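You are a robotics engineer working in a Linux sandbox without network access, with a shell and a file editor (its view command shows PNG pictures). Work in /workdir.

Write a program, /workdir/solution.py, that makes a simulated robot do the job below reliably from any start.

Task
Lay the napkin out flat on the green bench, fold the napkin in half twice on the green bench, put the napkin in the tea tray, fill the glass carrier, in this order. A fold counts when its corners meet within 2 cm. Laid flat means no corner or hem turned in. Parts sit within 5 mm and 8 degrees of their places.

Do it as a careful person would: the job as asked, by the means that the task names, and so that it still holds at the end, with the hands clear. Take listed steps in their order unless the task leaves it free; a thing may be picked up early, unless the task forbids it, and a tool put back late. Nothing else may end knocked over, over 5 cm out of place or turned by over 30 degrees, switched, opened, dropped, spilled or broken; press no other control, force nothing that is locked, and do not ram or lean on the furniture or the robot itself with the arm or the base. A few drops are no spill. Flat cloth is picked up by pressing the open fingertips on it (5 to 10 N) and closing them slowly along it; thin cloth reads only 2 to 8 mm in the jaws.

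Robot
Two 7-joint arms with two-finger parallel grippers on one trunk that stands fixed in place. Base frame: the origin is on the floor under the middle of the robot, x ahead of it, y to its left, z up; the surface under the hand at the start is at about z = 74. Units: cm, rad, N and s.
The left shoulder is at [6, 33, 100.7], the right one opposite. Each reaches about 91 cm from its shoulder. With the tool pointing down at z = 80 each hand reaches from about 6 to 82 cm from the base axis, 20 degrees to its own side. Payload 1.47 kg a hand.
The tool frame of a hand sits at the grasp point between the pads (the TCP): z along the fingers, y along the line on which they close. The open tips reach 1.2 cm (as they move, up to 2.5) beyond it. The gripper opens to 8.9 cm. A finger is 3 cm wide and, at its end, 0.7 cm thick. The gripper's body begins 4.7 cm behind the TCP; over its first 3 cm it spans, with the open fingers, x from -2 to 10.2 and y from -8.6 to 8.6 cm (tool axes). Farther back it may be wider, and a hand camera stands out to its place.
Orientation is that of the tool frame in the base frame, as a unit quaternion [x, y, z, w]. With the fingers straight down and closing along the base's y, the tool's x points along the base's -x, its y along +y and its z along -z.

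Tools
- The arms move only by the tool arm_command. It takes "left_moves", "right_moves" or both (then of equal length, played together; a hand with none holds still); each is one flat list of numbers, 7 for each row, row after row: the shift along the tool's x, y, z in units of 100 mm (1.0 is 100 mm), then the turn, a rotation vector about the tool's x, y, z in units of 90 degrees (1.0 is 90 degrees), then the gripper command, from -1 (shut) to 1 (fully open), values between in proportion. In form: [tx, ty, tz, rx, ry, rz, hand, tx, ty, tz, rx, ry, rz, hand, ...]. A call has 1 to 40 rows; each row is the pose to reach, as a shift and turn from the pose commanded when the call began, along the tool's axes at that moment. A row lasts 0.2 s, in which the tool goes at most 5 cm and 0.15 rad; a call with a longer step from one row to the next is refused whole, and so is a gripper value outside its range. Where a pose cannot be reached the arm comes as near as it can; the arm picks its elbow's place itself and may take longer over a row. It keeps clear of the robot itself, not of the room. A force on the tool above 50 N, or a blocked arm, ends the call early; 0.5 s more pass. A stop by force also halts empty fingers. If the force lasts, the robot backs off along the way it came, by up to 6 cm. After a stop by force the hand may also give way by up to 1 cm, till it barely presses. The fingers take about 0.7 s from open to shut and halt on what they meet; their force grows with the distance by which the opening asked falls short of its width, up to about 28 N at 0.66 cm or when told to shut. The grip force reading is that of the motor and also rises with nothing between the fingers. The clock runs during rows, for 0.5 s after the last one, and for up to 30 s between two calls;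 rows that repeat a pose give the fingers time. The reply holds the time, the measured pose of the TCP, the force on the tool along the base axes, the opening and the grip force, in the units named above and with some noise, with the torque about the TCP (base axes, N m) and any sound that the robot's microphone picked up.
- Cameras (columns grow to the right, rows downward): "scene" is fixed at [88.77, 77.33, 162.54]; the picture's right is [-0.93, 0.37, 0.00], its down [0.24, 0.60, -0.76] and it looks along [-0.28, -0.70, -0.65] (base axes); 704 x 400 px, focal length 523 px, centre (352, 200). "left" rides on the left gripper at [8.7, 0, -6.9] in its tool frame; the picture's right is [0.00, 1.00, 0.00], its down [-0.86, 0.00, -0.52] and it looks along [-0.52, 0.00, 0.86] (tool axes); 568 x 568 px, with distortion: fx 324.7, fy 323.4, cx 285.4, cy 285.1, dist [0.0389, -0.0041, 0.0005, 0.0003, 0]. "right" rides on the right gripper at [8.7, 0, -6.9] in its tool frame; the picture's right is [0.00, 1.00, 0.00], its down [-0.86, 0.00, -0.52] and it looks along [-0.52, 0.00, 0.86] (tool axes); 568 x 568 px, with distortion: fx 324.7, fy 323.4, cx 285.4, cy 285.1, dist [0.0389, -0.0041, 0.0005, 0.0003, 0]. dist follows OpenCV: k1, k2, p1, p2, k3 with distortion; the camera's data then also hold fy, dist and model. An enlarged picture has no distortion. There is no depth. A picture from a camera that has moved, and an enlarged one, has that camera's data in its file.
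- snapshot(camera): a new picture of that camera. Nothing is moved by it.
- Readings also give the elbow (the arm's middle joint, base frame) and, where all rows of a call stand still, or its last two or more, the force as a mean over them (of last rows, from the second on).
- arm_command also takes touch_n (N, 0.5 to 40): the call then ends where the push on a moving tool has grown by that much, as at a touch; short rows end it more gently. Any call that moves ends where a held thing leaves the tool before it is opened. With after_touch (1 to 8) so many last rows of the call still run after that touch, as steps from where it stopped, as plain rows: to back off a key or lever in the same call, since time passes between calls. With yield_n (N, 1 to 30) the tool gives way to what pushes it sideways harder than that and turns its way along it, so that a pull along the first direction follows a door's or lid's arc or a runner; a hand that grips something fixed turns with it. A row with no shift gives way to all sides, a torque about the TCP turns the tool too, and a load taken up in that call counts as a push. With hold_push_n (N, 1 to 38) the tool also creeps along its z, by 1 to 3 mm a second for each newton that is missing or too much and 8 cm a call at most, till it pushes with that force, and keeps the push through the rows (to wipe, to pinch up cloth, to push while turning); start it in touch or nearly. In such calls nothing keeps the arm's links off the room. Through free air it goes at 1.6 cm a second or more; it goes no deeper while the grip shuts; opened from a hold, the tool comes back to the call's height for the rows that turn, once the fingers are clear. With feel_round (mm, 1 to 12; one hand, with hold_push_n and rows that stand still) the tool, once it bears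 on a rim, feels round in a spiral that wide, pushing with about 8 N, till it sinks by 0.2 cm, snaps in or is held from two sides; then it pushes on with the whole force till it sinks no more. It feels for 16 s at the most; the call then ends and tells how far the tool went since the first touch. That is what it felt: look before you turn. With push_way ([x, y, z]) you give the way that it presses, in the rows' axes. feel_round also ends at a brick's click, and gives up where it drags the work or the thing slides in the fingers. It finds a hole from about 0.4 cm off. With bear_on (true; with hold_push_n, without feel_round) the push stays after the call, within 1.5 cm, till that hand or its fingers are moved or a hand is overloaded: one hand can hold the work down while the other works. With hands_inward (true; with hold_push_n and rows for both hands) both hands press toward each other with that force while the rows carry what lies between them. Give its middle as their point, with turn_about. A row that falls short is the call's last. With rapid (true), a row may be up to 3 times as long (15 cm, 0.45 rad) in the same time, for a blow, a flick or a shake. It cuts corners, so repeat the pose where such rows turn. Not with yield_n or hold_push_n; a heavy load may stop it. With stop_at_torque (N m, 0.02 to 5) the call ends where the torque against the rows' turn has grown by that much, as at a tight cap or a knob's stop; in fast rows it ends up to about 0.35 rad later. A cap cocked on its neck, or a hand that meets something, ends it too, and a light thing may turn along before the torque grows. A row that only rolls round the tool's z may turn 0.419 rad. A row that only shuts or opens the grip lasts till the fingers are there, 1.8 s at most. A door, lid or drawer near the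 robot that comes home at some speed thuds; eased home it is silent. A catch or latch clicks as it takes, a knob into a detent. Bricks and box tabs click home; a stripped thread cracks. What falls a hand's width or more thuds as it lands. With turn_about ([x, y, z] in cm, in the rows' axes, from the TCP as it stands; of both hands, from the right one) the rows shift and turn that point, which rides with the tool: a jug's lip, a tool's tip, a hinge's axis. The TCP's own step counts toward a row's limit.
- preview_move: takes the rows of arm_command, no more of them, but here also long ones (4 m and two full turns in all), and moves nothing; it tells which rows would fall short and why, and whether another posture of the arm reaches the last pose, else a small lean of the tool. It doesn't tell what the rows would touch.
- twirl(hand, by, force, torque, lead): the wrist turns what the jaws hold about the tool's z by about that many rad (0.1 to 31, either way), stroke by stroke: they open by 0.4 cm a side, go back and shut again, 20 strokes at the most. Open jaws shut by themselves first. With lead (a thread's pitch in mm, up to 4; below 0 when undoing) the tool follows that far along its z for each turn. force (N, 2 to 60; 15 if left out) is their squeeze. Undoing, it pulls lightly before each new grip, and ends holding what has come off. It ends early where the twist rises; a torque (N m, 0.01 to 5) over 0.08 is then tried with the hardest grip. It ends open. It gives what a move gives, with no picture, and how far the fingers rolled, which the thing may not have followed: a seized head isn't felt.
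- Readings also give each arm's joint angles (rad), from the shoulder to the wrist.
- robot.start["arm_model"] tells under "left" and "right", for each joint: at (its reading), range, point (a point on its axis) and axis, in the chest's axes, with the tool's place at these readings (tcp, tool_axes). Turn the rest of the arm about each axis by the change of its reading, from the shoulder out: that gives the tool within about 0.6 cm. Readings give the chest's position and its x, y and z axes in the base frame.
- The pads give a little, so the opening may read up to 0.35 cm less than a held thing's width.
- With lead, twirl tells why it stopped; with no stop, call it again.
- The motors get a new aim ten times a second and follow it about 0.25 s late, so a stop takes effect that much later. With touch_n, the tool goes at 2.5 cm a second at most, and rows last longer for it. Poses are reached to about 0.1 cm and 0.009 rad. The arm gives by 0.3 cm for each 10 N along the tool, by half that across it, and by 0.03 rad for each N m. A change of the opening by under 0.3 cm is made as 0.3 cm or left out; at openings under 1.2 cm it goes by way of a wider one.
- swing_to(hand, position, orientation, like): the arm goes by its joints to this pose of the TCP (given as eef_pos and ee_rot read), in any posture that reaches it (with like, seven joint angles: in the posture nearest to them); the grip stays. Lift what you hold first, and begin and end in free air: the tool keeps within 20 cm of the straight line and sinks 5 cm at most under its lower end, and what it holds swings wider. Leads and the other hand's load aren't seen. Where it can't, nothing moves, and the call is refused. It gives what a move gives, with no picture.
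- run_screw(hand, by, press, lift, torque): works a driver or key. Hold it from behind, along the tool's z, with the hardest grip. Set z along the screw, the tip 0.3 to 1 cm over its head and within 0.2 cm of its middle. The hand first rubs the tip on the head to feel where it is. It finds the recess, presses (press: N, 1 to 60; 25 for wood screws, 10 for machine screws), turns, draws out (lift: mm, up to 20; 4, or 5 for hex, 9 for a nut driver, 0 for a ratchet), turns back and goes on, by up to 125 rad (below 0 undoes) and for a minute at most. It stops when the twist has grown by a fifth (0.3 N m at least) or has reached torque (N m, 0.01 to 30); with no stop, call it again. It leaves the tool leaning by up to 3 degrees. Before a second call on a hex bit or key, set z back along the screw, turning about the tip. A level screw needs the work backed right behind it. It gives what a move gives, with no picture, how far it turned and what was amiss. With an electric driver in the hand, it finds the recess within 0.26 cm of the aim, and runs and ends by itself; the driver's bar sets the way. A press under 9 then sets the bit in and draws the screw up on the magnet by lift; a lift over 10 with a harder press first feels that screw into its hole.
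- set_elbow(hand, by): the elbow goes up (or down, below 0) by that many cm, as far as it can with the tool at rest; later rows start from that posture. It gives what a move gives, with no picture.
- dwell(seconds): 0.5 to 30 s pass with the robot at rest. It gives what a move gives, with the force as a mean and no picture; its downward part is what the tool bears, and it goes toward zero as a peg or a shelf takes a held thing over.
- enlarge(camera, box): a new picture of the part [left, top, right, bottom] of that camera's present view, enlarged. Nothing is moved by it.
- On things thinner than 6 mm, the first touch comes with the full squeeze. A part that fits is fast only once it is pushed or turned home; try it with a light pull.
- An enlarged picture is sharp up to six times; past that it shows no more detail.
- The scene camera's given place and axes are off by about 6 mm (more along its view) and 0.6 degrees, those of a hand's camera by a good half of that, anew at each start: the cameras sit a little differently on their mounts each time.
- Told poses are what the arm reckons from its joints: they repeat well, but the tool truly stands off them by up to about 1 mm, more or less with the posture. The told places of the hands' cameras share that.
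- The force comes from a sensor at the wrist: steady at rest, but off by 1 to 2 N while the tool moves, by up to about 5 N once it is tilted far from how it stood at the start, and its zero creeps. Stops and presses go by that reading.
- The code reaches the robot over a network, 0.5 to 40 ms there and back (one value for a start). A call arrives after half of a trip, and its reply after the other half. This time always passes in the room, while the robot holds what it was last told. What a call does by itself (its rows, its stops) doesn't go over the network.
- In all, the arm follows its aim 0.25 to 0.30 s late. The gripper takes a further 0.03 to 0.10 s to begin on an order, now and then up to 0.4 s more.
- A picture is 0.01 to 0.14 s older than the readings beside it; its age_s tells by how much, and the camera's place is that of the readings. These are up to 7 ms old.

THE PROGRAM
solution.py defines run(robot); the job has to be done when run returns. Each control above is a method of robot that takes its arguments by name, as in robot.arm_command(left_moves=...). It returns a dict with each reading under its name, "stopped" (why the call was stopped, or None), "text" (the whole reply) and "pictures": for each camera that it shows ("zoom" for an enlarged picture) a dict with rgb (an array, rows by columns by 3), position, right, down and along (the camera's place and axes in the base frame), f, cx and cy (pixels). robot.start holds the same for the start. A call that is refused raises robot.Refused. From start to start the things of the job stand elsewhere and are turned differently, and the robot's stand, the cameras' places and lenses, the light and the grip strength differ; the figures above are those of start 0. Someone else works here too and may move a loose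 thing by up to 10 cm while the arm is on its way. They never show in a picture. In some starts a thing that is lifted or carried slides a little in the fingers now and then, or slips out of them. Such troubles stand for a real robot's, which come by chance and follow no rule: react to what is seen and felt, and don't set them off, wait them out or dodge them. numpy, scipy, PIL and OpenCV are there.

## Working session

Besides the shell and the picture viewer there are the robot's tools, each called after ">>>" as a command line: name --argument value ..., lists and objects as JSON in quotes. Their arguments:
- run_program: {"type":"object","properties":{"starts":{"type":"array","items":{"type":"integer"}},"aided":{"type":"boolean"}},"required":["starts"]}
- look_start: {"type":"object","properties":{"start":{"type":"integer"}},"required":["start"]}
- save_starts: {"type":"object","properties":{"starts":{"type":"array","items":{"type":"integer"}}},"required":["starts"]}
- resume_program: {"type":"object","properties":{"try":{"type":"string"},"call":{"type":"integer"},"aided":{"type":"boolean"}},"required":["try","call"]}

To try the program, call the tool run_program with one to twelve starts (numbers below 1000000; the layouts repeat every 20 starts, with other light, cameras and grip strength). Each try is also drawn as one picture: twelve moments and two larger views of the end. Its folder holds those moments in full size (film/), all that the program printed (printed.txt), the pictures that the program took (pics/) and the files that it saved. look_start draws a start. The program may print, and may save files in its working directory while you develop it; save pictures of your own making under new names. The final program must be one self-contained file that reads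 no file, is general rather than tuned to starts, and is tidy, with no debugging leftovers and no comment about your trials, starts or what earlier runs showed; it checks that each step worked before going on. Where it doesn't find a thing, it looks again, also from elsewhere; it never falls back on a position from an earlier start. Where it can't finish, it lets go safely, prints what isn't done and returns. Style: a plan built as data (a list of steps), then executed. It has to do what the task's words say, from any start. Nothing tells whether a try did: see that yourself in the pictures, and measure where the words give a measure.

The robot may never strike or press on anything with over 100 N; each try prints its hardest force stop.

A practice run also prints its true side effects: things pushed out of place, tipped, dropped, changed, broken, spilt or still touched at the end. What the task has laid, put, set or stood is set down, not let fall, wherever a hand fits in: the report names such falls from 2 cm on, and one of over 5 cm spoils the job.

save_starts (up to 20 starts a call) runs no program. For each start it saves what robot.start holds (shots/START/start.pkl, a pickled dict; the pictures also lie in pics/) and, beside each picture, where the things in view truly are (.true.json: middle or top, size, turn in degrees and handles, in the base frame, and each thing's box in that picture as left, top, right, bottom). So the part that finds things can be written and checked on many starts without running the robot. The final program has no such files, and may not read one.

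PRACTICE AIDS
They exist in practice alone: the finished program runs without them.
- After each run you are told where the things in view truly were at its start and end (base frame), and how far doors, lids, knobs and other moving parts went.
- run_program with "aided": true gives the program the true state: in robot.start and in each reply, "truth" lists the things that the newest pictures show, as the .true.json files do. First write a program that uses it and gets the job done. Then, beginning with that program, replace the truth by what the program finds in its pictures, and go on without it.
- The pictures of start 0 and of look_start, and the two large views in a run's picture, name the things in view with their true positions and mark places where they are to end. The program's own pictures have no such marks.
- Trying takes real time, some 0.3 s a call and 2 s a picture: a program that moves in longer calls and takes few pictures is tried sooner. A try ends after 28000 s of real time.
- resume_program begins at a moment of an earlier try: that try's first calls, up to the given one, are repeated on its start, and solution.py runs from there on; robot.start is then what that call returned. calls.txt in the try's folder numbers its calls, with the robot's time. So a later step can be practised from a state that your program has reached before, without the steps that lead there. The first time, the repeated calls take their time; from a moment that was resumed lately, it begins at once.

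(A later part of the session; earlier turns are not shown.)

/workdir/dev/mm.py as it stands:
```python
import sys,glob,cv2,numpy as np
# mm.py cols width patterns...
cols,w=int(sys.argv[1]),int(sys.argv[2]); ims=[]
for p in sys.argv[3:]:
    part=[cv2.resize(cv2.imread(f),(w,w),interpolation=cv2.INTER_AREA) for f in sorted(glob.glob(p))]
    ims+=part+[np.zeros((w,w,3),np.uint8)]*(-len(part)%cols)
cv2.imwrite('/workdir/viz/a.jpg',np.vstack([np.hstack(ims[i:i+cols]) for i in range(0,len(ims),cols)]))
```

View /workdir/viz/a.jpg

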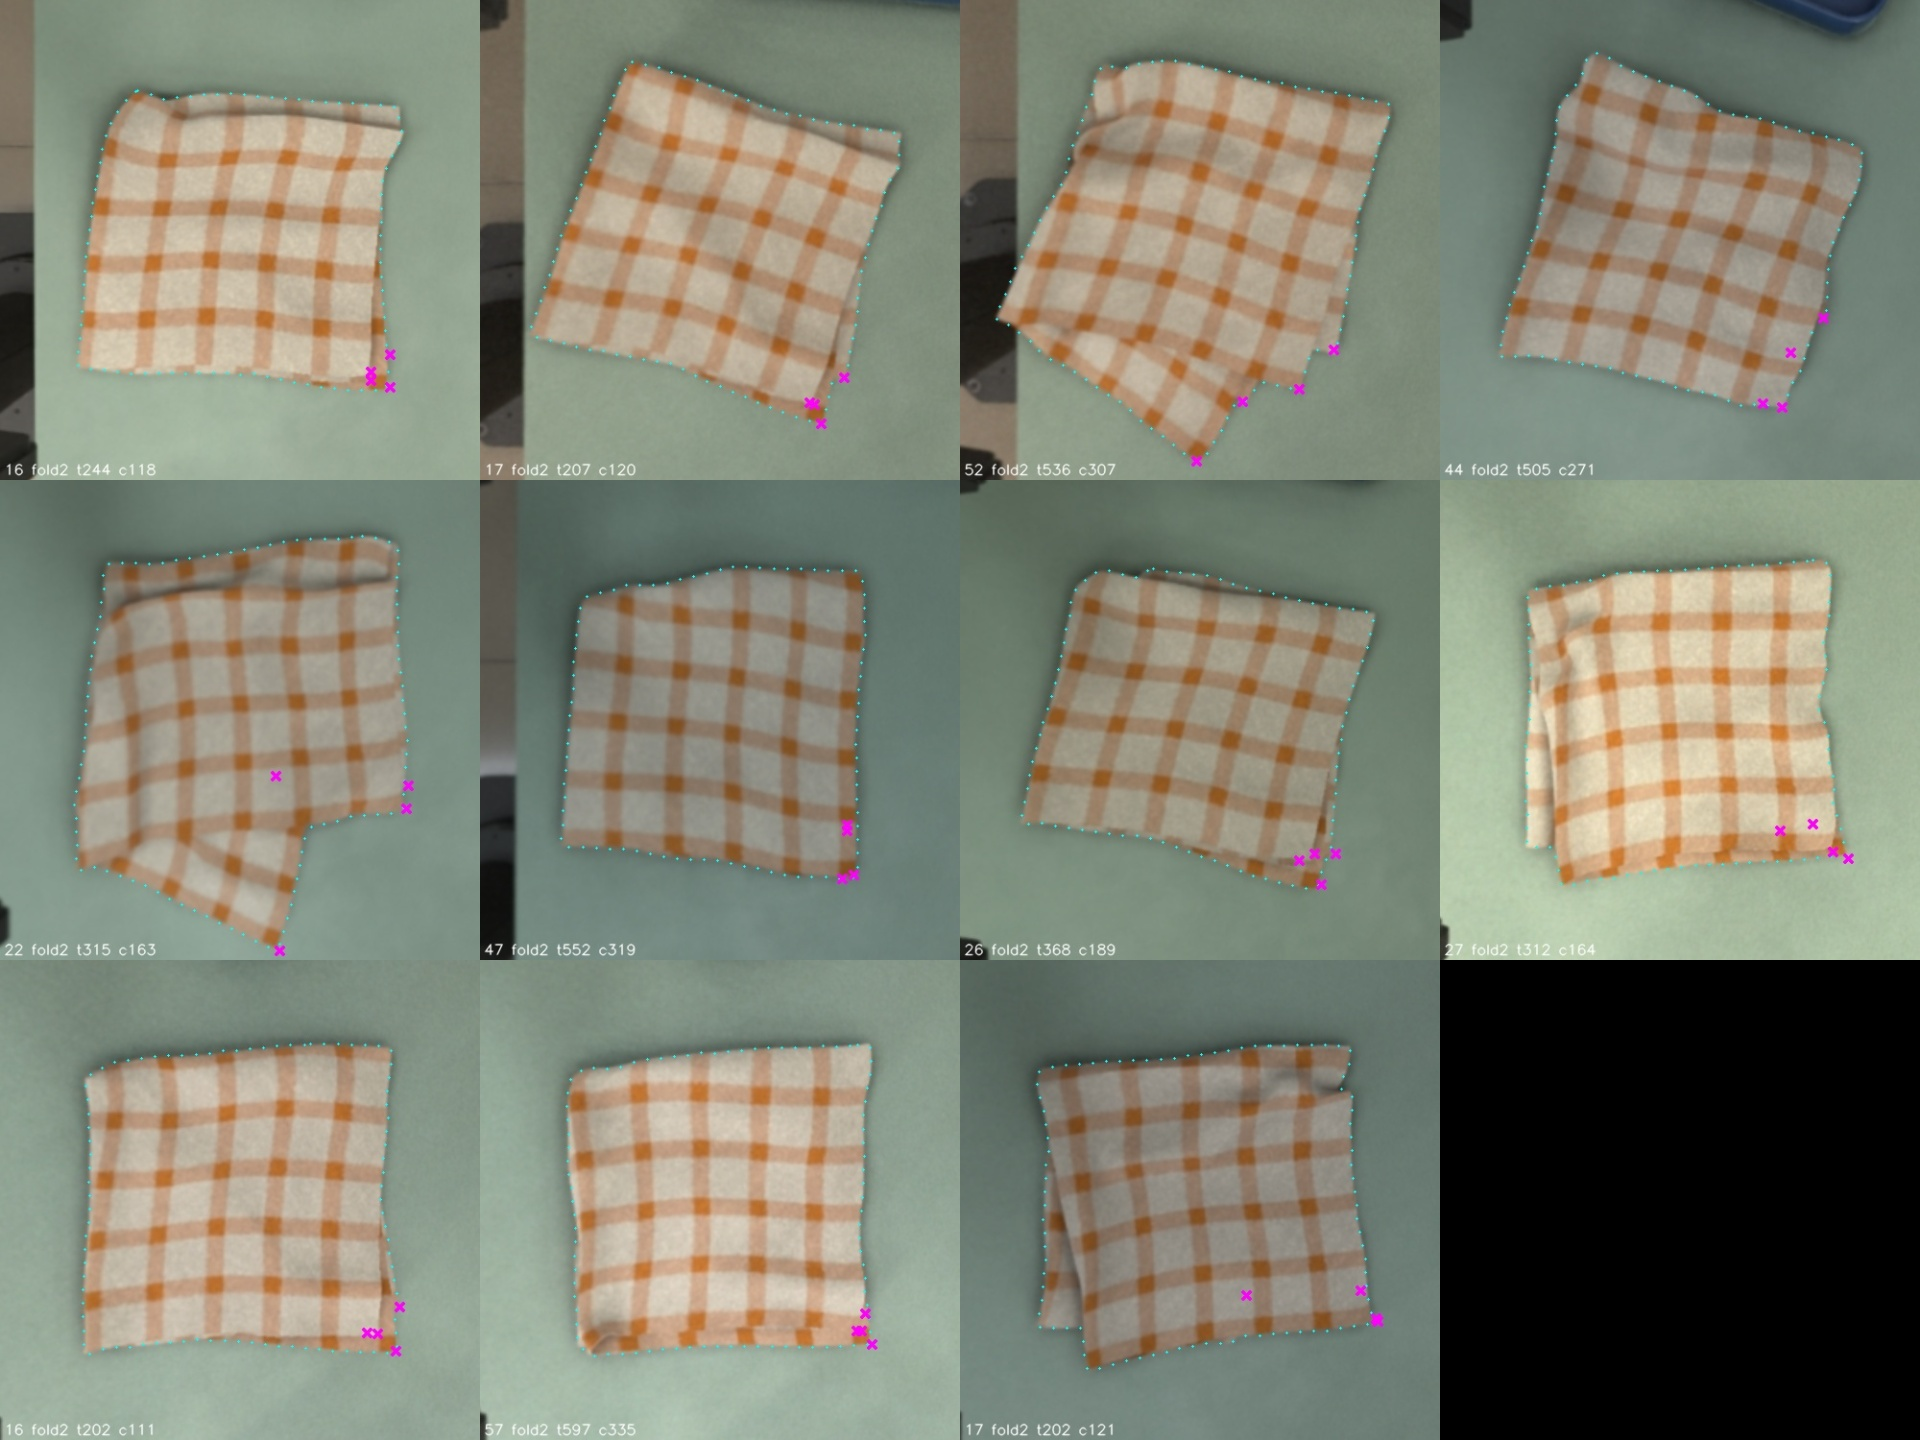

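```bash
cd /workdir && ls -lt --time-style=+%H:%M dev/*.py | awk '{print $6,$7,$5}' | tr '\n' ';'; echo; ls -d runs/* | cut -c6-8 | uniq -c | tr '\n' ' '; echo; for f in x5 x6 x7 x8; do echo "--- $f"; head -c 900 dev/$f.py; done; ls parts_v*; grep -n "def " parts_v[1-4]/p*fold*.py | head -40
```

```text
18:29 dev/dbg.py 3726;17:50 dev/mock.py 2851;17:50 dev/t11.py 1827;17:46 dev/x10.py 1262;17:43 dev/t10.py 563;17:40 dev/short.py 1067;17:34 dev/r9.py 2003;17:28 dev/r8.py 1413;17:20 dev/r7.py 1046;17:06 dev/r6.py 2070;16:59 dev/r5.py 939;16:42 dev/r4lib.py 1458;16:33 dev/r4.py 2455;16:32 dev/u1.py 1201;16:22 dev/r3.py 1470;16:22 dev/mm.py 402;16:17 dev/r2.py 774;16:17 dev/r0.py 1169;16:02 dev/ss.py 391;15:49 dev/r1.py 801;15:46 dev/g9.py 1318;15:40 dev/f9.py 810;15:03 dev/t9.py 1090;14:58 dev/x9.py 2100;14:53 dev/c8.py 462;14:53 dev/b8.py 2203;14:52 dev/pick2.py 741;14:52 dev/a9.py 775;14:51 dev/a8.py 1804;14:14 dev/t8.py 1295;14:14 dev/x8.py 2130;14:08 dev/pick.py 954;13:24 dev/t3.py 850;13:24 dev/x7.py 1118;13:24 dev/ed.py 308;13:19 dev/t7.py 787;13:17 dev/t6.py 995;12:47 dev/x6.py 880;12:47 dev/draw.py 814;12:38 dev/t5.py 949;11:51 dev/x5.py 5590;11:50 dev/t4.py 1218;11:40 dev/opt2.py 1035;11:31 dev/opt.py 1456;11:30 dev/chain.py 4043;11:09 dev/x1.py 453;11:09 dev/stock.py 2562;10:00 dev/x4.py 1859;10:00 dev/xm.py 2703;09:37 dev/sheet.py 659;09:08 dev/x3.py 2283;09:08 dev/xl.py 1414;08:18 dev/x2.py 2109;08:04 dev/build.py 491;08:01 dev/e7.py 894;07:54 dev/load.py 255;07:49 dev/vx.py 206;07:42 dev/t2.py 964;07:40 dev/e6.py 1027;07:39 dev/t1.py 886;07:34 dev/e5.py 690;07:34 dev/xlib.py 5706;07:33 dev/room.py 1396;07:29 dev/e4.py 622;07:25 dev/e3.py 930;07:17 dev/e2.py 643;07:11 dev/e1.py 1285;07:08 dev/mont.py 884;
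      1 002       1 003       6 004       1 005       1 006       1 007       1 008       8 009       1 010       6 011       4 012      12 013       1 014       1 015       1 016      12 017       1 018      12 019      12 020      12 021       1 022       1 023       1 024      12 025      12 026      12 027      12 028       1 029       1 030       1 031       1 032       1 033       1 034       1 035       1 036       1 037       1 038       1 039       1 040       1 041       1 042       1 043       1 044       1 045       1 046       1 047       1 048       1 049       1 050       1 051       1 052      12 053 
--- x5
def gaps(tag):
    C=own(); D=norm(C[:,None]-C)
    trace(tag,'call',DBG['call'],C,truth()[0]['lies_open'],truth()[0]['top_z'],'pairs',np.sort(D[np.triu_indices(4,1)])[[0,1,5]])
def look(bench,xy,tag,half=14,height=30):
    v=bench.view('right',np.array(xy[:2]),height,bench.handy_yaws('right'))
    c=Cloth(Map(v,np.array(xy[:2]),half,BENCH+0.4,cell=half/250)); label(draw_cloth(c,tips=[],truth=own()),tag); gaps(tag); return c
def frame(c,way):
    turn=way+wrap(cv2.minAreaRect(c.outline.astype(np.float32))[2]-way,90); ax=unit(turn+np.array([0,90]))
    p=c.outline@ax.T; lo,hi=np.percentile(p,10,axis=0),np.percentile(p,90,axis=0)
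    trace('   frame',(lo+hi)/2@ax,turn,hi-lo); return (lo+hi)/2@ax,turn,hi-lo
def drape(arms,offsets,yaws,end,way,path,lean,floor=BENCH,step=2.0):
    def poses(rest,height,l): return {h:tips_pose(h,end-rest*unit(way)+o,height+floor-BENCH,yaws[h],0.0,-l*unit(way))--- x6
import os
EXP=dict(stray=1.1)
def run(robot):
    v=int(os.getcwd().split('start')[-1]); robot=Spy(robot)
    arms=Arms(robot); bench=Bench(arms); loader=Loader(arms,bench); fresh=False
    for k in range(9):
        try:
            if not fresh: bench.survey(); fresh=True
            if len(bench.filled)==4: break
            loader.load_glass()
        except Failure as e:
            trace('FAIL',e); loader.give_up(); fresh=False
    v=bench.view('left',bench.carrier[:2],30,[180]); m=Map(v,bench.carrier[:2],14,BENCH+4,cell=.06); save(np.ascontiguousarray(m.rgb[:,:,::-1].clip(0,255).astype(np.uint8)),'end')
    C=[t for t in truth('glass carrier')][0]; R=ring_places(np.array([*C['centre'][:2],C['yaw']]))
    trace('END',find_carrier(v,bench.carrier[:2],20),C['centre'],[(norm(R-t['centre'][:2]).min().round(2),t['centre'][2],t['tilt']) for t in truth('chai glass')])
--- x7
import os
EXP=dict(stray=1.1,tries=24,until=400,flings=2,high=17.5,open1=4.8,open2=8.2)
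def run(robot):
    v=int(os.getcwd().split('start')[-1]); robot=Spy(robot)
    arms=Arms(robot); bench=Bench(arms); S=Spreader(arms,bench); F=Folder(arms,bench); loader=Loader(arms,bench); known=False
    plan=[S.lay_flat,F.fold_once,F.fold_again,F.put_in_tray]; i=0; fails=0
    while fails<8 and not (i==0 and DBG['t']>EXP['until']):
        try:
            if not known: bench.survey(); known=True
            plan[i](); trace('DONE',plan[i].__name__); i=(i+1)%4
            if i==0 and DBG['t']>EXP['until']-130: break
        except Failure as e:
            trace('FAIL',plan[i].__name__,e); fails+=1; S.fingers.give_up()
            if isinstance(e,Moved): known=False
            else: i=0
    for k in range(7 if v%3==0 else 0):
        try:
            if not known: bench.survey(); known=True
      --- x8
import os,random
EXP=dict(stray=1.1,tries=60,until=600,flings=2,high=17.5,open1=4.8,open2=8.2,pinch=None)
VARS=[('along',3.4,-0.2,0),('along',3.2,0.6,0),('diag',3.6,-0.1,0),('diag',3.4,1.2,0),('diag',3.4,1.2,2.5),('diag',3.6,-0.1,2.5)]
def measure(c):
    w=c.weave if c.found and c.area>0.8*NAPKIN**2 else None; s=9.9
    if w is not None and w.rows==(10,10):
        k=square(0,0,NAPKIN/2); s=cKDTree(c.outline).query(w.at(np.linspace(k,np.roll(k,1,0),30)))[0].max()
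    C=own()[:,:2]; return dict(open=truth()[0]['lies_open'],stray=round(s,1),diag=round(norm(C[0]-C[2])-norm(C[1]-C[3]),1),pic=DBG['n'])
def run(robot):
    v=int(os.getcwd().split('start')[-1]); robot=Spy(robot); rnd=random.Random(v); order=[]
    arms=Arms(robot); bench=Bench(arms); S=Spreader(arms,bench); known=False; fails=0; last=None
    while fails<8 and DBG['t']<EXP['until']:
        try:
            if not known: benchparts_v1:
p1_geometry.py
p2_view.py
p3_cloth.py
p4_things.py
p5_arms.py
p6_bench.py
p7_pinch.py
p8_napkin.py

parts_v3:
p1_geometry.py
p2_view.py
p3_cloth.py
p4_things.py
p5_arms.py
p6_bench.py
p7_pinch.py
p8_napkin.py

parts_v4:
p1_geometry.py
p2_view.py
p3_cloth.py
p4_things.py
p5_arms.py
p6_bench.py
p7_pinch.py
p8_napkin.py

parts_v5:
p1_geometry.py
p2_view.py
p3_cloth.py
p4_things.py
p5_arms.py
p6_bench.py
p7_pinch.py
p8_napkin.py
p9_fold.py
pa_glasses.py

parts_v6:
p1_geometry.py
p2_view.py
p3_cloth.py
p4_things.py
p5_arms.py
p6_bench.py
p7_pinch.py
p8_napkin.py
p9_fold.py
pa_glasses.py

parts_v7:
p1_geometry.py
p2_view.py
p3_cloth.py
p4_things.py
p5_arms.py
p6_bench.py
p7_pinch.py
p8_napkin.py
p9_fold.py
pa_glasses.py

parts_v8:
p1_geometry.py
p2_view.py
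p3_cloth.py
p4_things.py
p5_arms.py
p6_bench.py
p7_pinch.py
p8_napkin.py
p9_fold.py
pa_glasses.py

parts_v9:
p1_geometry.py
p2_view.py
p3_cloth.py
p4_things.py
p5_arms.py
p6_bench.py
p7_pinch.py
p8_napkin.py
p9_fold.py
pa_glasses.py
pb_plan.pygrep: parts_v[1-4]/p*fold*.py: No such file or directory
```

```bash
cd /workdir && python3 dev/mm.py 6 320 'runs/053_start*/d*_tray.jpg' 'runs/053_start*/d*_fold1.jpg'; ls runs/053_start*/d*_tray.jpg runs/053_start*/d*_fold1.jpg | cut -c15- | tr '\n' ' '; for s in 81 86 94 97 100; do echo "== $s"; grep -E "gathered|shut |^[0-9]+ +landed|^[0-9]+ (fold2|tray call)| up call|ironed" runs/053_start$s/log.txt | sed -E 's/call [0-9]+//' | cut -c1-190 | awk '/fold2/{p=1} p{print} /tray/{p=0}' | grep -v "ironed \[("; done
```

```text
100/d12_fold1.jpg 100/d20_tray.jpg 81/d13_fold1.jpg 81/d21_tray.jpg 81/d48_fold1.jpg 82/d40_fold1.jpg 84/d18_fold1.jpg 86/d43_fold1.jpg 86/d51_tray.jpg 94/d22_fold1.jpg 94/d30_tray.jpg 95/d23_fold1.jpg 97/d12_fold1.jpg 97/d20_tray.jpg 97/d53_fold1.jpg 97/d62_tray.jpg 99/d13_fold1.jpg == 81
207 fold2  [[47.6, -8.3, 74.1], [48.9, -11.0, 74.1], [46.9, -9.5, 74.3], [47.2, -9.4, 74.2]] 0.27 76.4 pairs [0.33 1.17 3.]
219 gathered [2.0]  [[48.4, -8.8, 74.1], [49.6, -11.5, 74.1], [47.8, -9.7, 74.3], [48.0, -9.8, 74.2]] 0.17 78.1 pairs [0.24 1.08 2.95]
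221 shut [1.04]  [[48.5, -8.5, 74.1], [49.6, -11.3, 74.1], [47.7, -10.3, 74.5], [48.0, -9.5, 74.2]] 0.17 78.1 pairs [0.91 1.12 3.01]
223 up  [[48.2, -10.4, 75.1], [47.9, -11.9, 76.7], [46.7, -9.9, 77.6], [47.3, -9.8, 76.4]] 0.09 86.9 pairs [1.35 1.69 2.96]
229 landed  [[61.5, -35.4, 74.5], [60.5, -37.1, 74.5], [60.5, -37.3, 74.9], [61.1, -36.4, 74.6]] 0.18 79.1 pairs [0.45 0.93 2.18]
232 ironed [-0.8 1.5 7.5] 75.97
236 tray  [[61.8, -35.9, 74.5], [61.4, -38.0, 74.5], [60.8, -37.5, 74.8], [61.1, -36.5, 74.6]] 0.26 76.9 pairs [0.84 0.93 2.14]
536 fold2  [[40.7, -2.9, 74.3], [43.4, -6.4, 74.2], [48.7, -9.4, 74.6], [46.7, -7.1, 74.2]] 0.32 76.2 pairs [3.07 3.37 10.31]
== 86
552 fold2  [[49.7, -22.5, 74.9], [49.0, -22.3, 74.1], [49.3, -25.1, 74.1], [49.3, -25.4, 74.1]] 0.26 76.6 pairs [0.3 1.08 3.11]
568 gathered [3.67]  [[50.7, -24.0, 75.0], [50.0, -23.7, 74.1], [50.0, -26.4, 74.1], [49.9, -26.8, 74.1]] 0.16 78.1 pairs [0.41 1.18 3.1]
570 shut [0.45]  [[51.5, -25.1, 74.7], [50.7, -24.7, 74.1], [50.4, -27.4, 74.1], [50.3, -27.9, 74.3]] 0.15 78.2 pairs [0.55 1.08 3.23]
572 up  [[50.8, -24.4, 78.0], [50.4, -25.7, 77.6], [49.7, -28.7, 78.1], [49.4, -27.4, 80.1]] 0.09 87.3 pairs [1.42 2.4 4.44]
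578 landed  [[55.7, -52.6, 75.3], [55.6, -53.0, 74.5], [56.2, -55.8, 74.5], [56.3, -56.5, 74.7]] 0.16 79.2 pairs [0.73 0.9 3.99]
580 ironed [0.5 0.1 3.1] 75.81
584 tray  [[56.0, -52.4, 75.4], [55.8, -52.8, 74.5], [56.5, -55.5, 74.5], [56.6, -56.1, 74.5]] 0.21 77.8 pairs [0.61 1. 3.85]
== 94
368 fold2  [[48.9, -21.2, 74.1], [49.7, -23.0, 74.1], [48.5, -23.0, 74.9], [47.6, -22.6, 74.5]] 0.26 76.8 pairs [1.06 1.44 2.17]
382 gathered [1.8]  [[48.7, -20.8, 74.2], [49.6, -22.5, 74.1], [48.2, -22.7, 75.5], [47.5, -22.3, 74.5]] 0.15 78.6 pairs [1.28 1.93 2.36]
384 shut [0.4]  [[48.2, -20.9, 74.1], [49.2, -22.4, 74.1], [47.6, -23.0, 75.6], [46.9, -22.5, 74.7]] 0.14 78.9 pairs [1.24 1.8 2.65]
386 up  [[48.5, -22.8, 76.9], [48.9, -24.0, 77.7], [46.5, -20.8, 79.4], [46.3, -21.7, 78.3]] 0.09 87.8 pairs [1.44 1.5 4.35]
392 landed  [[49.0, -48.9, 74.7], [49.0, -49.8, 74.5], [48.8, -50.8, 75.6], [48.0, -50.2, 75.1]] 0.13 79.8 pairs [0.92 1.12 2.11]
395 ironed [0.6 1. 5.5] 75.9
398 tray  [[50.5, -50.0, 74.6], [50.1, -51.1, 74.5], [50.6, -51.7, 75.3], [49.4, -51.1, 74.7]] 0.23 77.7 pairs [0.73 1.12 1.84]
== 97
202 fold2  [[51.2, -6.4, 74.1], [51.4, -9.0, 74.1], [50.1, -7.4, 74.3], [49.5, -7.5, 74.2]] 0.27 75.7 pairs [0.62 1.5 2.61]
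214 gathered [5.11]  [[51.5, -6.6, 74.1], [51.7, -9.2, 74.1], [50.6, -8.1, 74.3], [49.9, -7.8, 74.3]] 0.19 78.1 pairs [0.76 1.57 2.61]
216 shut [0.63]  [[51.8, -6.7, 74.1], [51.7, -8.9, 74.1], [50.8, -8.5, 74.4], [50.1, -8.1, 74.3]] 0.18 78.3 pairs [0.81 1.03 2.21]
218 up  [[53.0, -7.9, 76.8], [51.0, -9.2, 77.0], [51.5, -7.7, 78.9], [50.6, -8.7, 77.6]] 0.1 87.1 pairs [0.88 1.87 2.65]
224 landed  [[60.9, -42.0, 74.5], [59.3, -43.4, 74.5], [58.9, -43.2, 74.8], [58.1, -42.0, 74.7]] 0.18 79.5 pairs [0.54 1.45 2.81]
227 ironed [-0.1 0.2 3.1] 75.81
230 tray  [[60.9, -42.3, 74.5], [59.4, -43.7, 74.5], [58.9, -43.3, 74.8], [58.2, -42.3, 74.7]] 0.25 77.6 pairs [0.71 1.22 2.71]
597 fold2  [[50.8, -6.8, 74.1], [49.9, -7.6, 74.1], [50.4, -8.6, 74.1], [50.2, -7.6, 74.3]] 0.26 76.3 pairs [0.36 1.02 1.84]
611 gathered [1.85]  [[51.2, -7.0, 74.1], [50.3, -7.7, 74.1], [50.8, -8.7, 74.1], [50.7, -7.8, 74.3]] 0.17 78.4 pairs [0.46 0.93 1.75]
612 shut [0.96]  [[51.3, -7.2, 74.1], [50.4, -7.8, 74.1], [50.8, -8.7, 74.1], [50.7, -8.0, 74.3]] 0.17 78.2 pairs [0.41 0.73 1.58]
615 up  [[50.4, -10.0, 75.6], [49.6, -10.0, 76.1], [49.6, -11.1, 76.0], [49.8, -9.2, 76.6]] 0.09 87.4 pairs [0.94 0.96 2.]
622 landed  [[59.0, -40.6, 74.5], [57.9, -40.7, 74.5], [58.0, -41.4, 74.5], [58.0, -40.9, 74.7]] 0.17 79.4 pairs [0.3 0.54 1.28]
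624 ironed [-0.3 0.2 2.6] 75.81
630 tray  [[59.0, -41.3, 74.5], [58.0, -41.3, 74.5], [58.0, -42.0, 74.5], [58.0, -41.6, 74.7]] 0.19 78.9 pairs [0.36 0.45 1.22]
== 100
244 fold2  [[50.6, -12.1, 74.1], [50.6, -14.0, 74.1], [49.5, -13.0, 74.3], [49.5, -12.5, 74.2]] 0.26 76.6 pairs [0.51 1.17 1.9]
259 gathered [3.64]  [[51.2, -12.6, 74.1], [51.1, -14.5, 74.1], [49.9, -13.6, 74.4], [49.9, -12.9, 74.2]] 0.18 78.6 pairs [0.73 1.34 2.]
261 shut [0.8]  [[51.3, -12.5, 74.1], [51.2, -14.4, 74.1], [50.1, -13.8, 74.4], [50.0, -12.7, 74.2]] 0.17 79.0 pairs [1.12 1.29 2.08]
263 up  [[51.5, -14.8, 76.8], [50.7, -14.7, 78.0], [49.9, -14.5, 78.1], [49.9, -14.8, 76.5]] 0.1 87.9 pairs [0.83 1.45 2.08]
268 landed  [[65.4, -49.8, 74.5], [64.1, -51.1, 74.5], [63.5, -50.1, 74.7], [64.0, -48.6, 74.6]] 0.17 79.8 pairs [1.18 1.58 2.5]
271 ironed [0.1 0.1 2.7] 75.82
274 tray  [[65.4, -49.8, 74.5], [64.2, -51.2, 74.5], [63.5, -50.3, 74.7], [64.0, -48.7, 74.6]] 0.21 78.8 pairs [1.16 1.68 2.51]
```

View /workdir/viz/a.jpg

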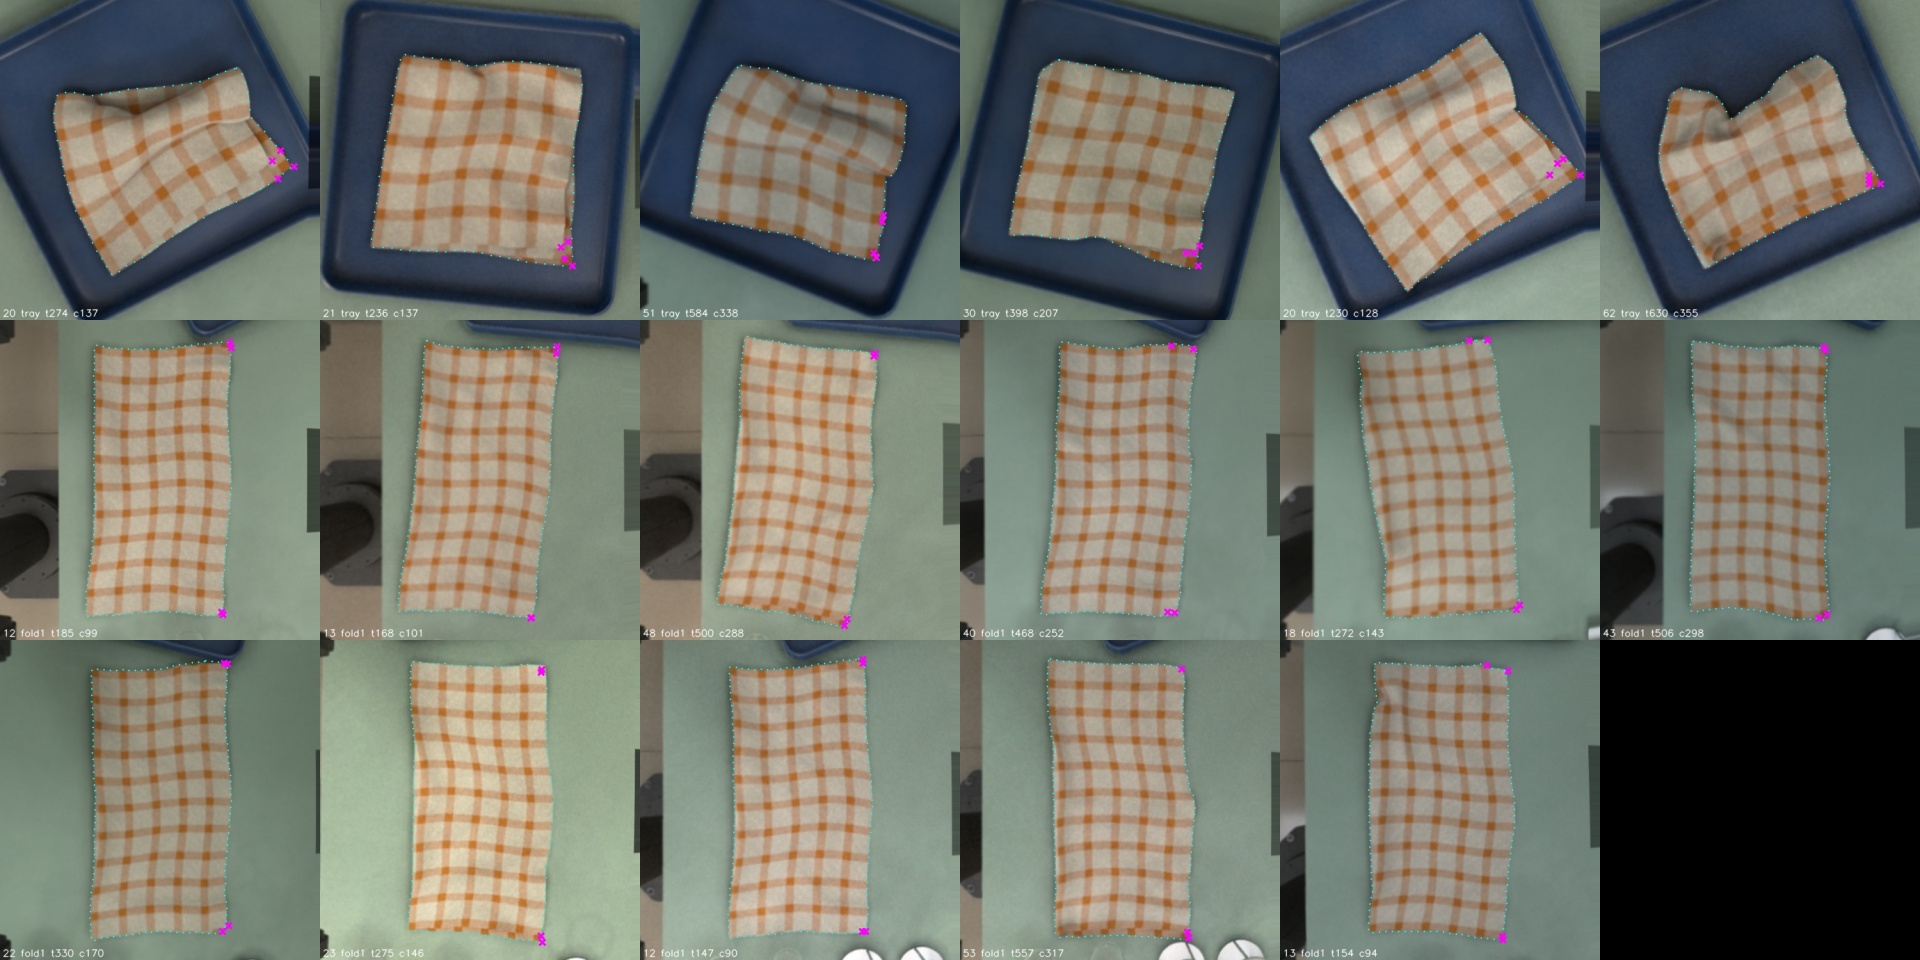

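```bash
cd /workdir; cat dev/r0.py dev/r4lib.py; sed -n 1,12p runs/053_start97/log.txt | cut -c1-400; sed -n '88,96p' runs/053_start97/calls.txt; grep -E "^(8[5-9]|9[0-9]|10[0-9]|11[01]) " runs/053_start97/moves.txt | cut -c1-200
```

```text
EXP=dict(tries=40,until=1e9,flings=2,open1=4.8,open2=6.0,push2=9,inset=0.0)
def restore(robot):
    robot=Spy(robot); arms=Arms(robot); b=Bench(arms)
    arms.mounts={'left':np.array([0.17,0.21,-0.49,-0.06,-0.07,0.22]),'right':np.array([0.2,-0.3,-0.11,-0.1,0.18,-0.28])}
    b.tray=np.array([42.1,-54.26,0.86]); b.carrier=np.array([51.46,2.64,35.8]); b.glasses=[np.array(g) for g in [[26.14,-1.52],[36.89,0.21],[37.8,7.61],[29.52,10.1]]]; b.front=19.7
    b.napkin=np.array([41.6,-24.3]); arms.aside['right']=-58
    return arms,b
def shot(arms,hand,tag):
    im=np.ascontiguousarray(arms.look(hand).picture['rgb'][100:500,84:484,::-1]); save(im,'s_'+tag); trace(tag,arms.width(hand),arms.force(hand),own())
import os
def ticket():
    for i in range(999):
        try: os.close(os.open('/tmp/ticket_%d'%i,os.O_CREAT|os.O_EXCL)); return i
        except FileExistsError: pass
def note(arms,h,tag): trace(tag,arms.width(h),arms.force(h)[2],round(arms.pose(h).z,2),own().tolist())
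def peek(arms,h,tag):
    im=np.ascontiguousarray(arms.look(h).picture['rgb'][230:430,184:384,::-1]); save(cv2.resize(im,(400,400),interpolation=cv2.INTER_CUBIC),'s_'+tag); note(arms,h,tag)
def gather(arms,holds,push,mid):
    arms.move({h:k.pose.raised(1.4) for h,k in holds.items()},{**{h:k.pose.raised(0.25) for h,k in holds.items()},'step':0.5})
    d={h:arms.pose(h) for h in holds}; arms.move({**d,'rows':3},{**{h:p.but(grip=mid) for h,p in d.items()},'rows':5},hold_push_n=push); trace('gathered',[arms.width(h) for h in holds],own().tolist())
    d={h:arms.pose(h).raised(0.5) for h in holds}; arms.move(d,{h:p.but(grip=0.0) for h,p in d.items()}); trace('shut',[arms.width(h) for h in holds],own().tolist())
def scene_shot(arms,tag,at):
    im=arms.robot.snapshot(camera='scene')['pictures']['scene']; v=View(im); c=v.pixels(at).astype(int)
    save(cv2.resize(np.ascontiguousarray(im['rgb'][max(0,c[1]-60):c[1]+60,c[0]-60:c[0]+60,::-1]),(400,400),interpolation=cv2.INTER_CUBIC),tag)
def lay_over(arms,holds,way,surface):
    u=unit(way); P={h:arms.pose(h) for h in holds}
    op={h:p.but(grip=3.0).over(0.35,surface).tip_at(p.tip[:2]) for h,p in P.items()}
    pl={h:k.pose.grip/2 for h,k in holds.items()}
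    up={h:p.but(xy=p.xy+0.5*u,z=p.z+0.6*pl[h]) for h,p in op.items()}
    fw={h:p.but(xy=p.xy+(1.5+0.6*pl[h])*u,z=p.z+0.45*pl[h]) for h,p in op.items()}
    dn={h:p.but(xy=p.xy+(1.5+0.7*pl[h])*u,z=p.z+0.1) for h,p in op.items()}
    arms.move({**op,'rows':3},{**up,'step':1.0},{**fw,'step':1.0},{**dn,'step':0.7}); trace('pressed',[arms.force(h) for h in holds],own().tolist())
    arms.move({h:p.raised(6) for h,p in dn.items()})
0 scene [46.62 -16.5] [46.62 -46.5] [52.99 10.66]
17 stock {left: [0.07, -0.21, -0.06, -0.01, -0.43, -0.1], right: [-0.42, -0.08, -0.15, -0.24, 0.05, 0.19]} rms 0.15 [47.51 -45.61 -23.4] [53.46 12. -2.58] [[40.22, 7.7], [31.73, 8.64], [41.56, 20.05], [31.43, 19.63]] 23.93
17 EXP {tries: 9, until: 560, shift1: 0.0, shift2: 0.0, hem2: 0.8, push2: 10, aside3: 2.5, skew: 0.6}
17 rooms [1.02, 0.56, 1.51, 12.91, 12.50]
25 seen area 204 whole True call 19 truth [[48.4, -13.5, 74.1], [37.5, -20.2, 74.6], [41.4, -12.5, 75.2], [48.2, -17.6, 78.9]] 0.17 81.2
25 holds 30.49 None any {right: ([37.33, -20.47], 0.94, (0, 1), [65., 0., 0.], 155)} None
28 aim right [0.34 0.42] [0.93]
33 lifted [0.18]
38 kite 1 run 51 call 26 truth [[45.3, -2.4, 74.1], [34.6, -24.5, 76.1], [63.1, -19.9, 74.1], [69.0, -1.0, 74.4]] 0.44 78.9
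41 seen area 499 whole False call 29 truth [[45.3, -2.4, 74.1], [34.7, -24.5, 76.1], [63.1, -19.9, 74.1], [69.0, -1.0, 74.4]] 0.44 78.9
41 holds 5.65 0.0 hem {left: ([62.73, -19.87], 0.92, (0, 0), [109., 7., -20.], 19), right: ([31.22, -24.11], 0.94, (0, 1), [74., 0., 0.], 164)} {left: 180.0, right: 180.00}
46 aim left [0.27 -0.05] [0.94]
88 145.2 s snapshot
89 147.0 s arm_command
90 147.0 s snapshot
91 149.9 s arm_command
92 149.9 s snapshot
93 152.7 s swing_to
94 154.8 s arm_command
95 155.9 s arm_command
96 155.9 s snapshot
85 141.9 real 400 l [32.1  1.6 94.  86.9  0.2 -0.2] w3.0 F[0.0, -0.1, -0.1] J[ 81 -12 -29 132  -7  58 -37] r [ 32.  -26.5  94.  266.7   0.    0.2] w3.03 F[0.1, 0.0, -0.2] J[ 21 -41  -6 156  -4  65 -69
86 144.0 real 403 l [ 38.   35.9 102.   87.   -0.1   0.1] w3.0 F[0.4, -0.1, -0.1] J[ 58 -49 -45 134 -32  86 -65] 
87 145.2 real 405 r [ 41.4 -19.  101.  270.2  -0.2  15.9] w8.88 F[0.0, -0.2, -0.3] J[ 29 -23 -14 134  11  65 -79] 
89 147.0 real 408 r [ 35.4 -13.1 104.  179.4  16.4  -0.1] w8.88 F[0.3, -0.2, 0.1] J[ 10 -39  24 140   7  62  29] 
91 149.9 real 413 r [ 41.9  -6.5 101.   90.4   0.1 -16.1] w8.88 F[0.0, -0.4, -0.4] J[-16   5  61 105 -16  84 138] 
93 152.7 real 418 r [ 41.9  -6.5 101.   90.3   0.  -16.1] w8.88 F[0.1, -0.1, -0.4] J[ 28   3  15 106 -12  83 136] 
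94 154.8 real 421 r [ 42.  -16.8 101.  234.4   0.    9.7] w8.88 F[-0.2, -0.3, -0.2] J[ 28 -19  -8 130   7  65 -36] 
95 155.9 real 422 r [ 42.  -19.6 100.9 270.   -0.1  16. ] w8.88 F[0.1, -0.6, -0.4] J[ 34 -23 -20 133   9  64 -78] 
97 158.8 real 427 l [ 38.   35.9 102.1  87.   -0.1   0.1] w3.0 F[0.2, 0.1, 0.3] J[ -4 -31  -1 136  -1  74 -98] 
98 161.5 real 431 l [ 35.6 -12.6  80.9   0.   27.8   0.1] w8.88 F[0.0, 0.3, 0.2] J[ 29  27  37 118 -65  46 -68] r [ 49.9 -13.2  80.8 180.1   0.    0. ] w8.88 F[0.0, -0.5, -0.1] J[ 31  16  -7 125   3  
99 162.8 real 435 l [ 35.5 -12.8  75.9   0.4  28.4   0.1] w8.88 F[0.0, -0.1, 2.3] J[ 33  34  33 117 -73  44 -61] r [ 50.  -13.3  75.5 180.2   0.1   0.1] w8.88 F[0.2, -0.3, 0.1] J[ 30  23  -6 126   5  
100 177.7 real 522 l [ 35.4 -13.   77.    0.1  29.   -0.4] w1.81 F[1.3, -0.1, 11.6] J[ 33  33  34 117 -72  44 -61] r [ 50.3 -13.1  76.6 180.2   0.1   0.3] w1.85 F[0.1, 0.2, 10.1] J[ 30  22  -6 125   4
101 183.5 real 550 l [ 35.4 -12.8  77.    0.4  28.5  -0.1] w0.33 F[1.2, 0.2, 4.3] J[ 32  32  34 118 -72  44 -61] r [ 50.1 -13.1  76.6 180.3   0.1   0. ] w0.3 F[-0.5, 0.1, 5.1] J[ 30  22  -6 125   4  3
102 185.6 real 561 l [35.   3.  91.9  2.5 27.5  1.1] w0.33 F[1.8, 0.6, -0.3] J[  20  -18   34  148  -23   34 -106] r [ 49.8   2.9  91.5 181.9  -0.1  -0.1] w0.3 F[-1.6, -0.1, -0.7] J[40 21  0 98  0 61 
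104 190.7 real 595 l [ 35.1 -20.   77.2   2.5  28.2   1.5] w0.33 F[0.2, 0.6, 0.7] J[ 39  44  36 100 -68  55 -64] r [ 49.9 -20.   77.2 182.5  -0.    0.1] w0.3 F[-0.6, -0.2, 1.1] J[ 23  17  -6 131   4  
105 194.2 real 614 l [ 35.1 -24.6  77.2   2.5  28.1   1.5] w3.0 F[-0.1, -0.1, 0.6] J[ 44  51  36  88 -68  60 -67] r [ 49.9 -24.6  76.9 182.5  -0.2   0.1] w2.96 F[0.2, -0.2, 0.3] J[ 19  16  -7 134   4 
106 195.3 real 619 l [ 35.2 -24.6  82.    2.6  28.1   1.4] w3.0 F[0.2, 0.5, 0.0] J[ 43  46  38  88 -64  63 -71] r [ 49.8 -24.6  81.9 182.4   0.1   0.1] w2.96 F[-0.2, -0.4, -0.4] J[ 19   9  -8 133   2 
107 197.6 real 621 l [35.1 -8.5 94.   2.6 28.2  1.3] w3.0 F[0.4, 0.2, 0.2] J[ 16   3  48 124 -39  49 -89] r [ 49.8 -24.5  94.  182.4   0.1   0.1] w2.96 F[0.2, 0.1, -0.6] J[ 19  -3  -8 125   0  58   9]
108 198.9 real 624 l [35.2 -8.5 98.1  2.6 28.2  1.3] w3.0 F[0.2, 0.2, 0.0] J[ 16  -1  48 121 -32  52 -95] 
109 200.6 real 626 l [ 38.   36.  102.   60.   -0.   -0.2] w3.0 F[0.2, 0.0, 0.6] J[  -1  -31   -4  137   -2   74 -123] 
110 202.4 real 628 r [ 36.7 -16.   95.  180.1  16.1  -0.2] w8.84 F[0.1, 0.2, -0.2] J[ 25 -33   8 154  -6  45  36] 
```

```bash
cd /workdir; ls; wc -l parts/*.py dev/*.py | tail -80
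```

```text
dev
parts
parts_v1
parts_v3
parts_v4
parts_v5
parts_v6
parts_v7
parts_v8
parts_v9
pics
runs
shots
solution.py
start0
viz
    89 parts/p1_geometry.py
    90 parts/p2_view.py
   186 parts/p3_cloth.py
   160 parts/p4_things.py
   325 parts/p5_arms.py
   182 parts/p6_bench.py
   167 parts/p7_pinch.py
   299 parts/p8_napkin.py
   172 parts/p9_fold.py
   171 parts/pa_glasses.py
    61 parts/pb_plan.py
    23 dev/a8.py
    14 dev/a9.py
    30 dev/b8.py
     8 dev/build.py
     9 dev/c8.py
    62 dev/chain.py
    54 dev/dbg.py
    12 dev/draw.py
    20 dev/e1.py
     9 dev/e2.py
    13 dev/e3.py
     9 dev/e4.py
     9 dev/e5.py
    17 dev/e6.py
    15 dev/e7.py
     4 dev/ed.py
    15 dev/f9.py
    17 dev/g9.py
     4 dev/load.py
     7 dev/mm.py
    45 dev/mock.py
    15 dev/mont.py
    21 dev/opt.py
    16 dev/opt2.py
    12 dev/pick.py
    12 dev/pick2.py
    17 dev/r0.py
    11 dev/r1.py
    11 dev/r2.py
    18 dev/r3.py
    28 dev/r4.py
    16 dev/r4lib.py
    14 dev/r5.py
    25 dev/r6.py
    14 dev/r7.py
    18 dev/r8.py
    22 dev/r9.py
    31 dev/room.py
     9 dev/sheet.py
    16 dev/short.py
     5 dev/ss.py
     5 dev/stock.py
    14 dev/t1.py
     8 dev/t10.py
    31 dev/t11.py
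    20 dev/t2.py
    16 dev/t3.py
    22 dev/t4.py
    16 dev/t5.py
    15 dev/t6.py
    17 dev/t7.py
    23 dev/t8.py
    23 dev/t9.py
    25 dev/u1.py
     5 dev/vx.py
    11 dev/x1.py
    21 dev/x10.py
    31 dev/x2.py
    36 dev/x3.py
    26 dev/x4.py
    64 dev/x5.py
    15 dev/x6.py
    23 dev/x7.py
    30 dev/x8.py
    34 dev/x9.py
    20 dev/xl.py
   102 dev/xlib.py
    39 dev/xm.py
  3321 total
```

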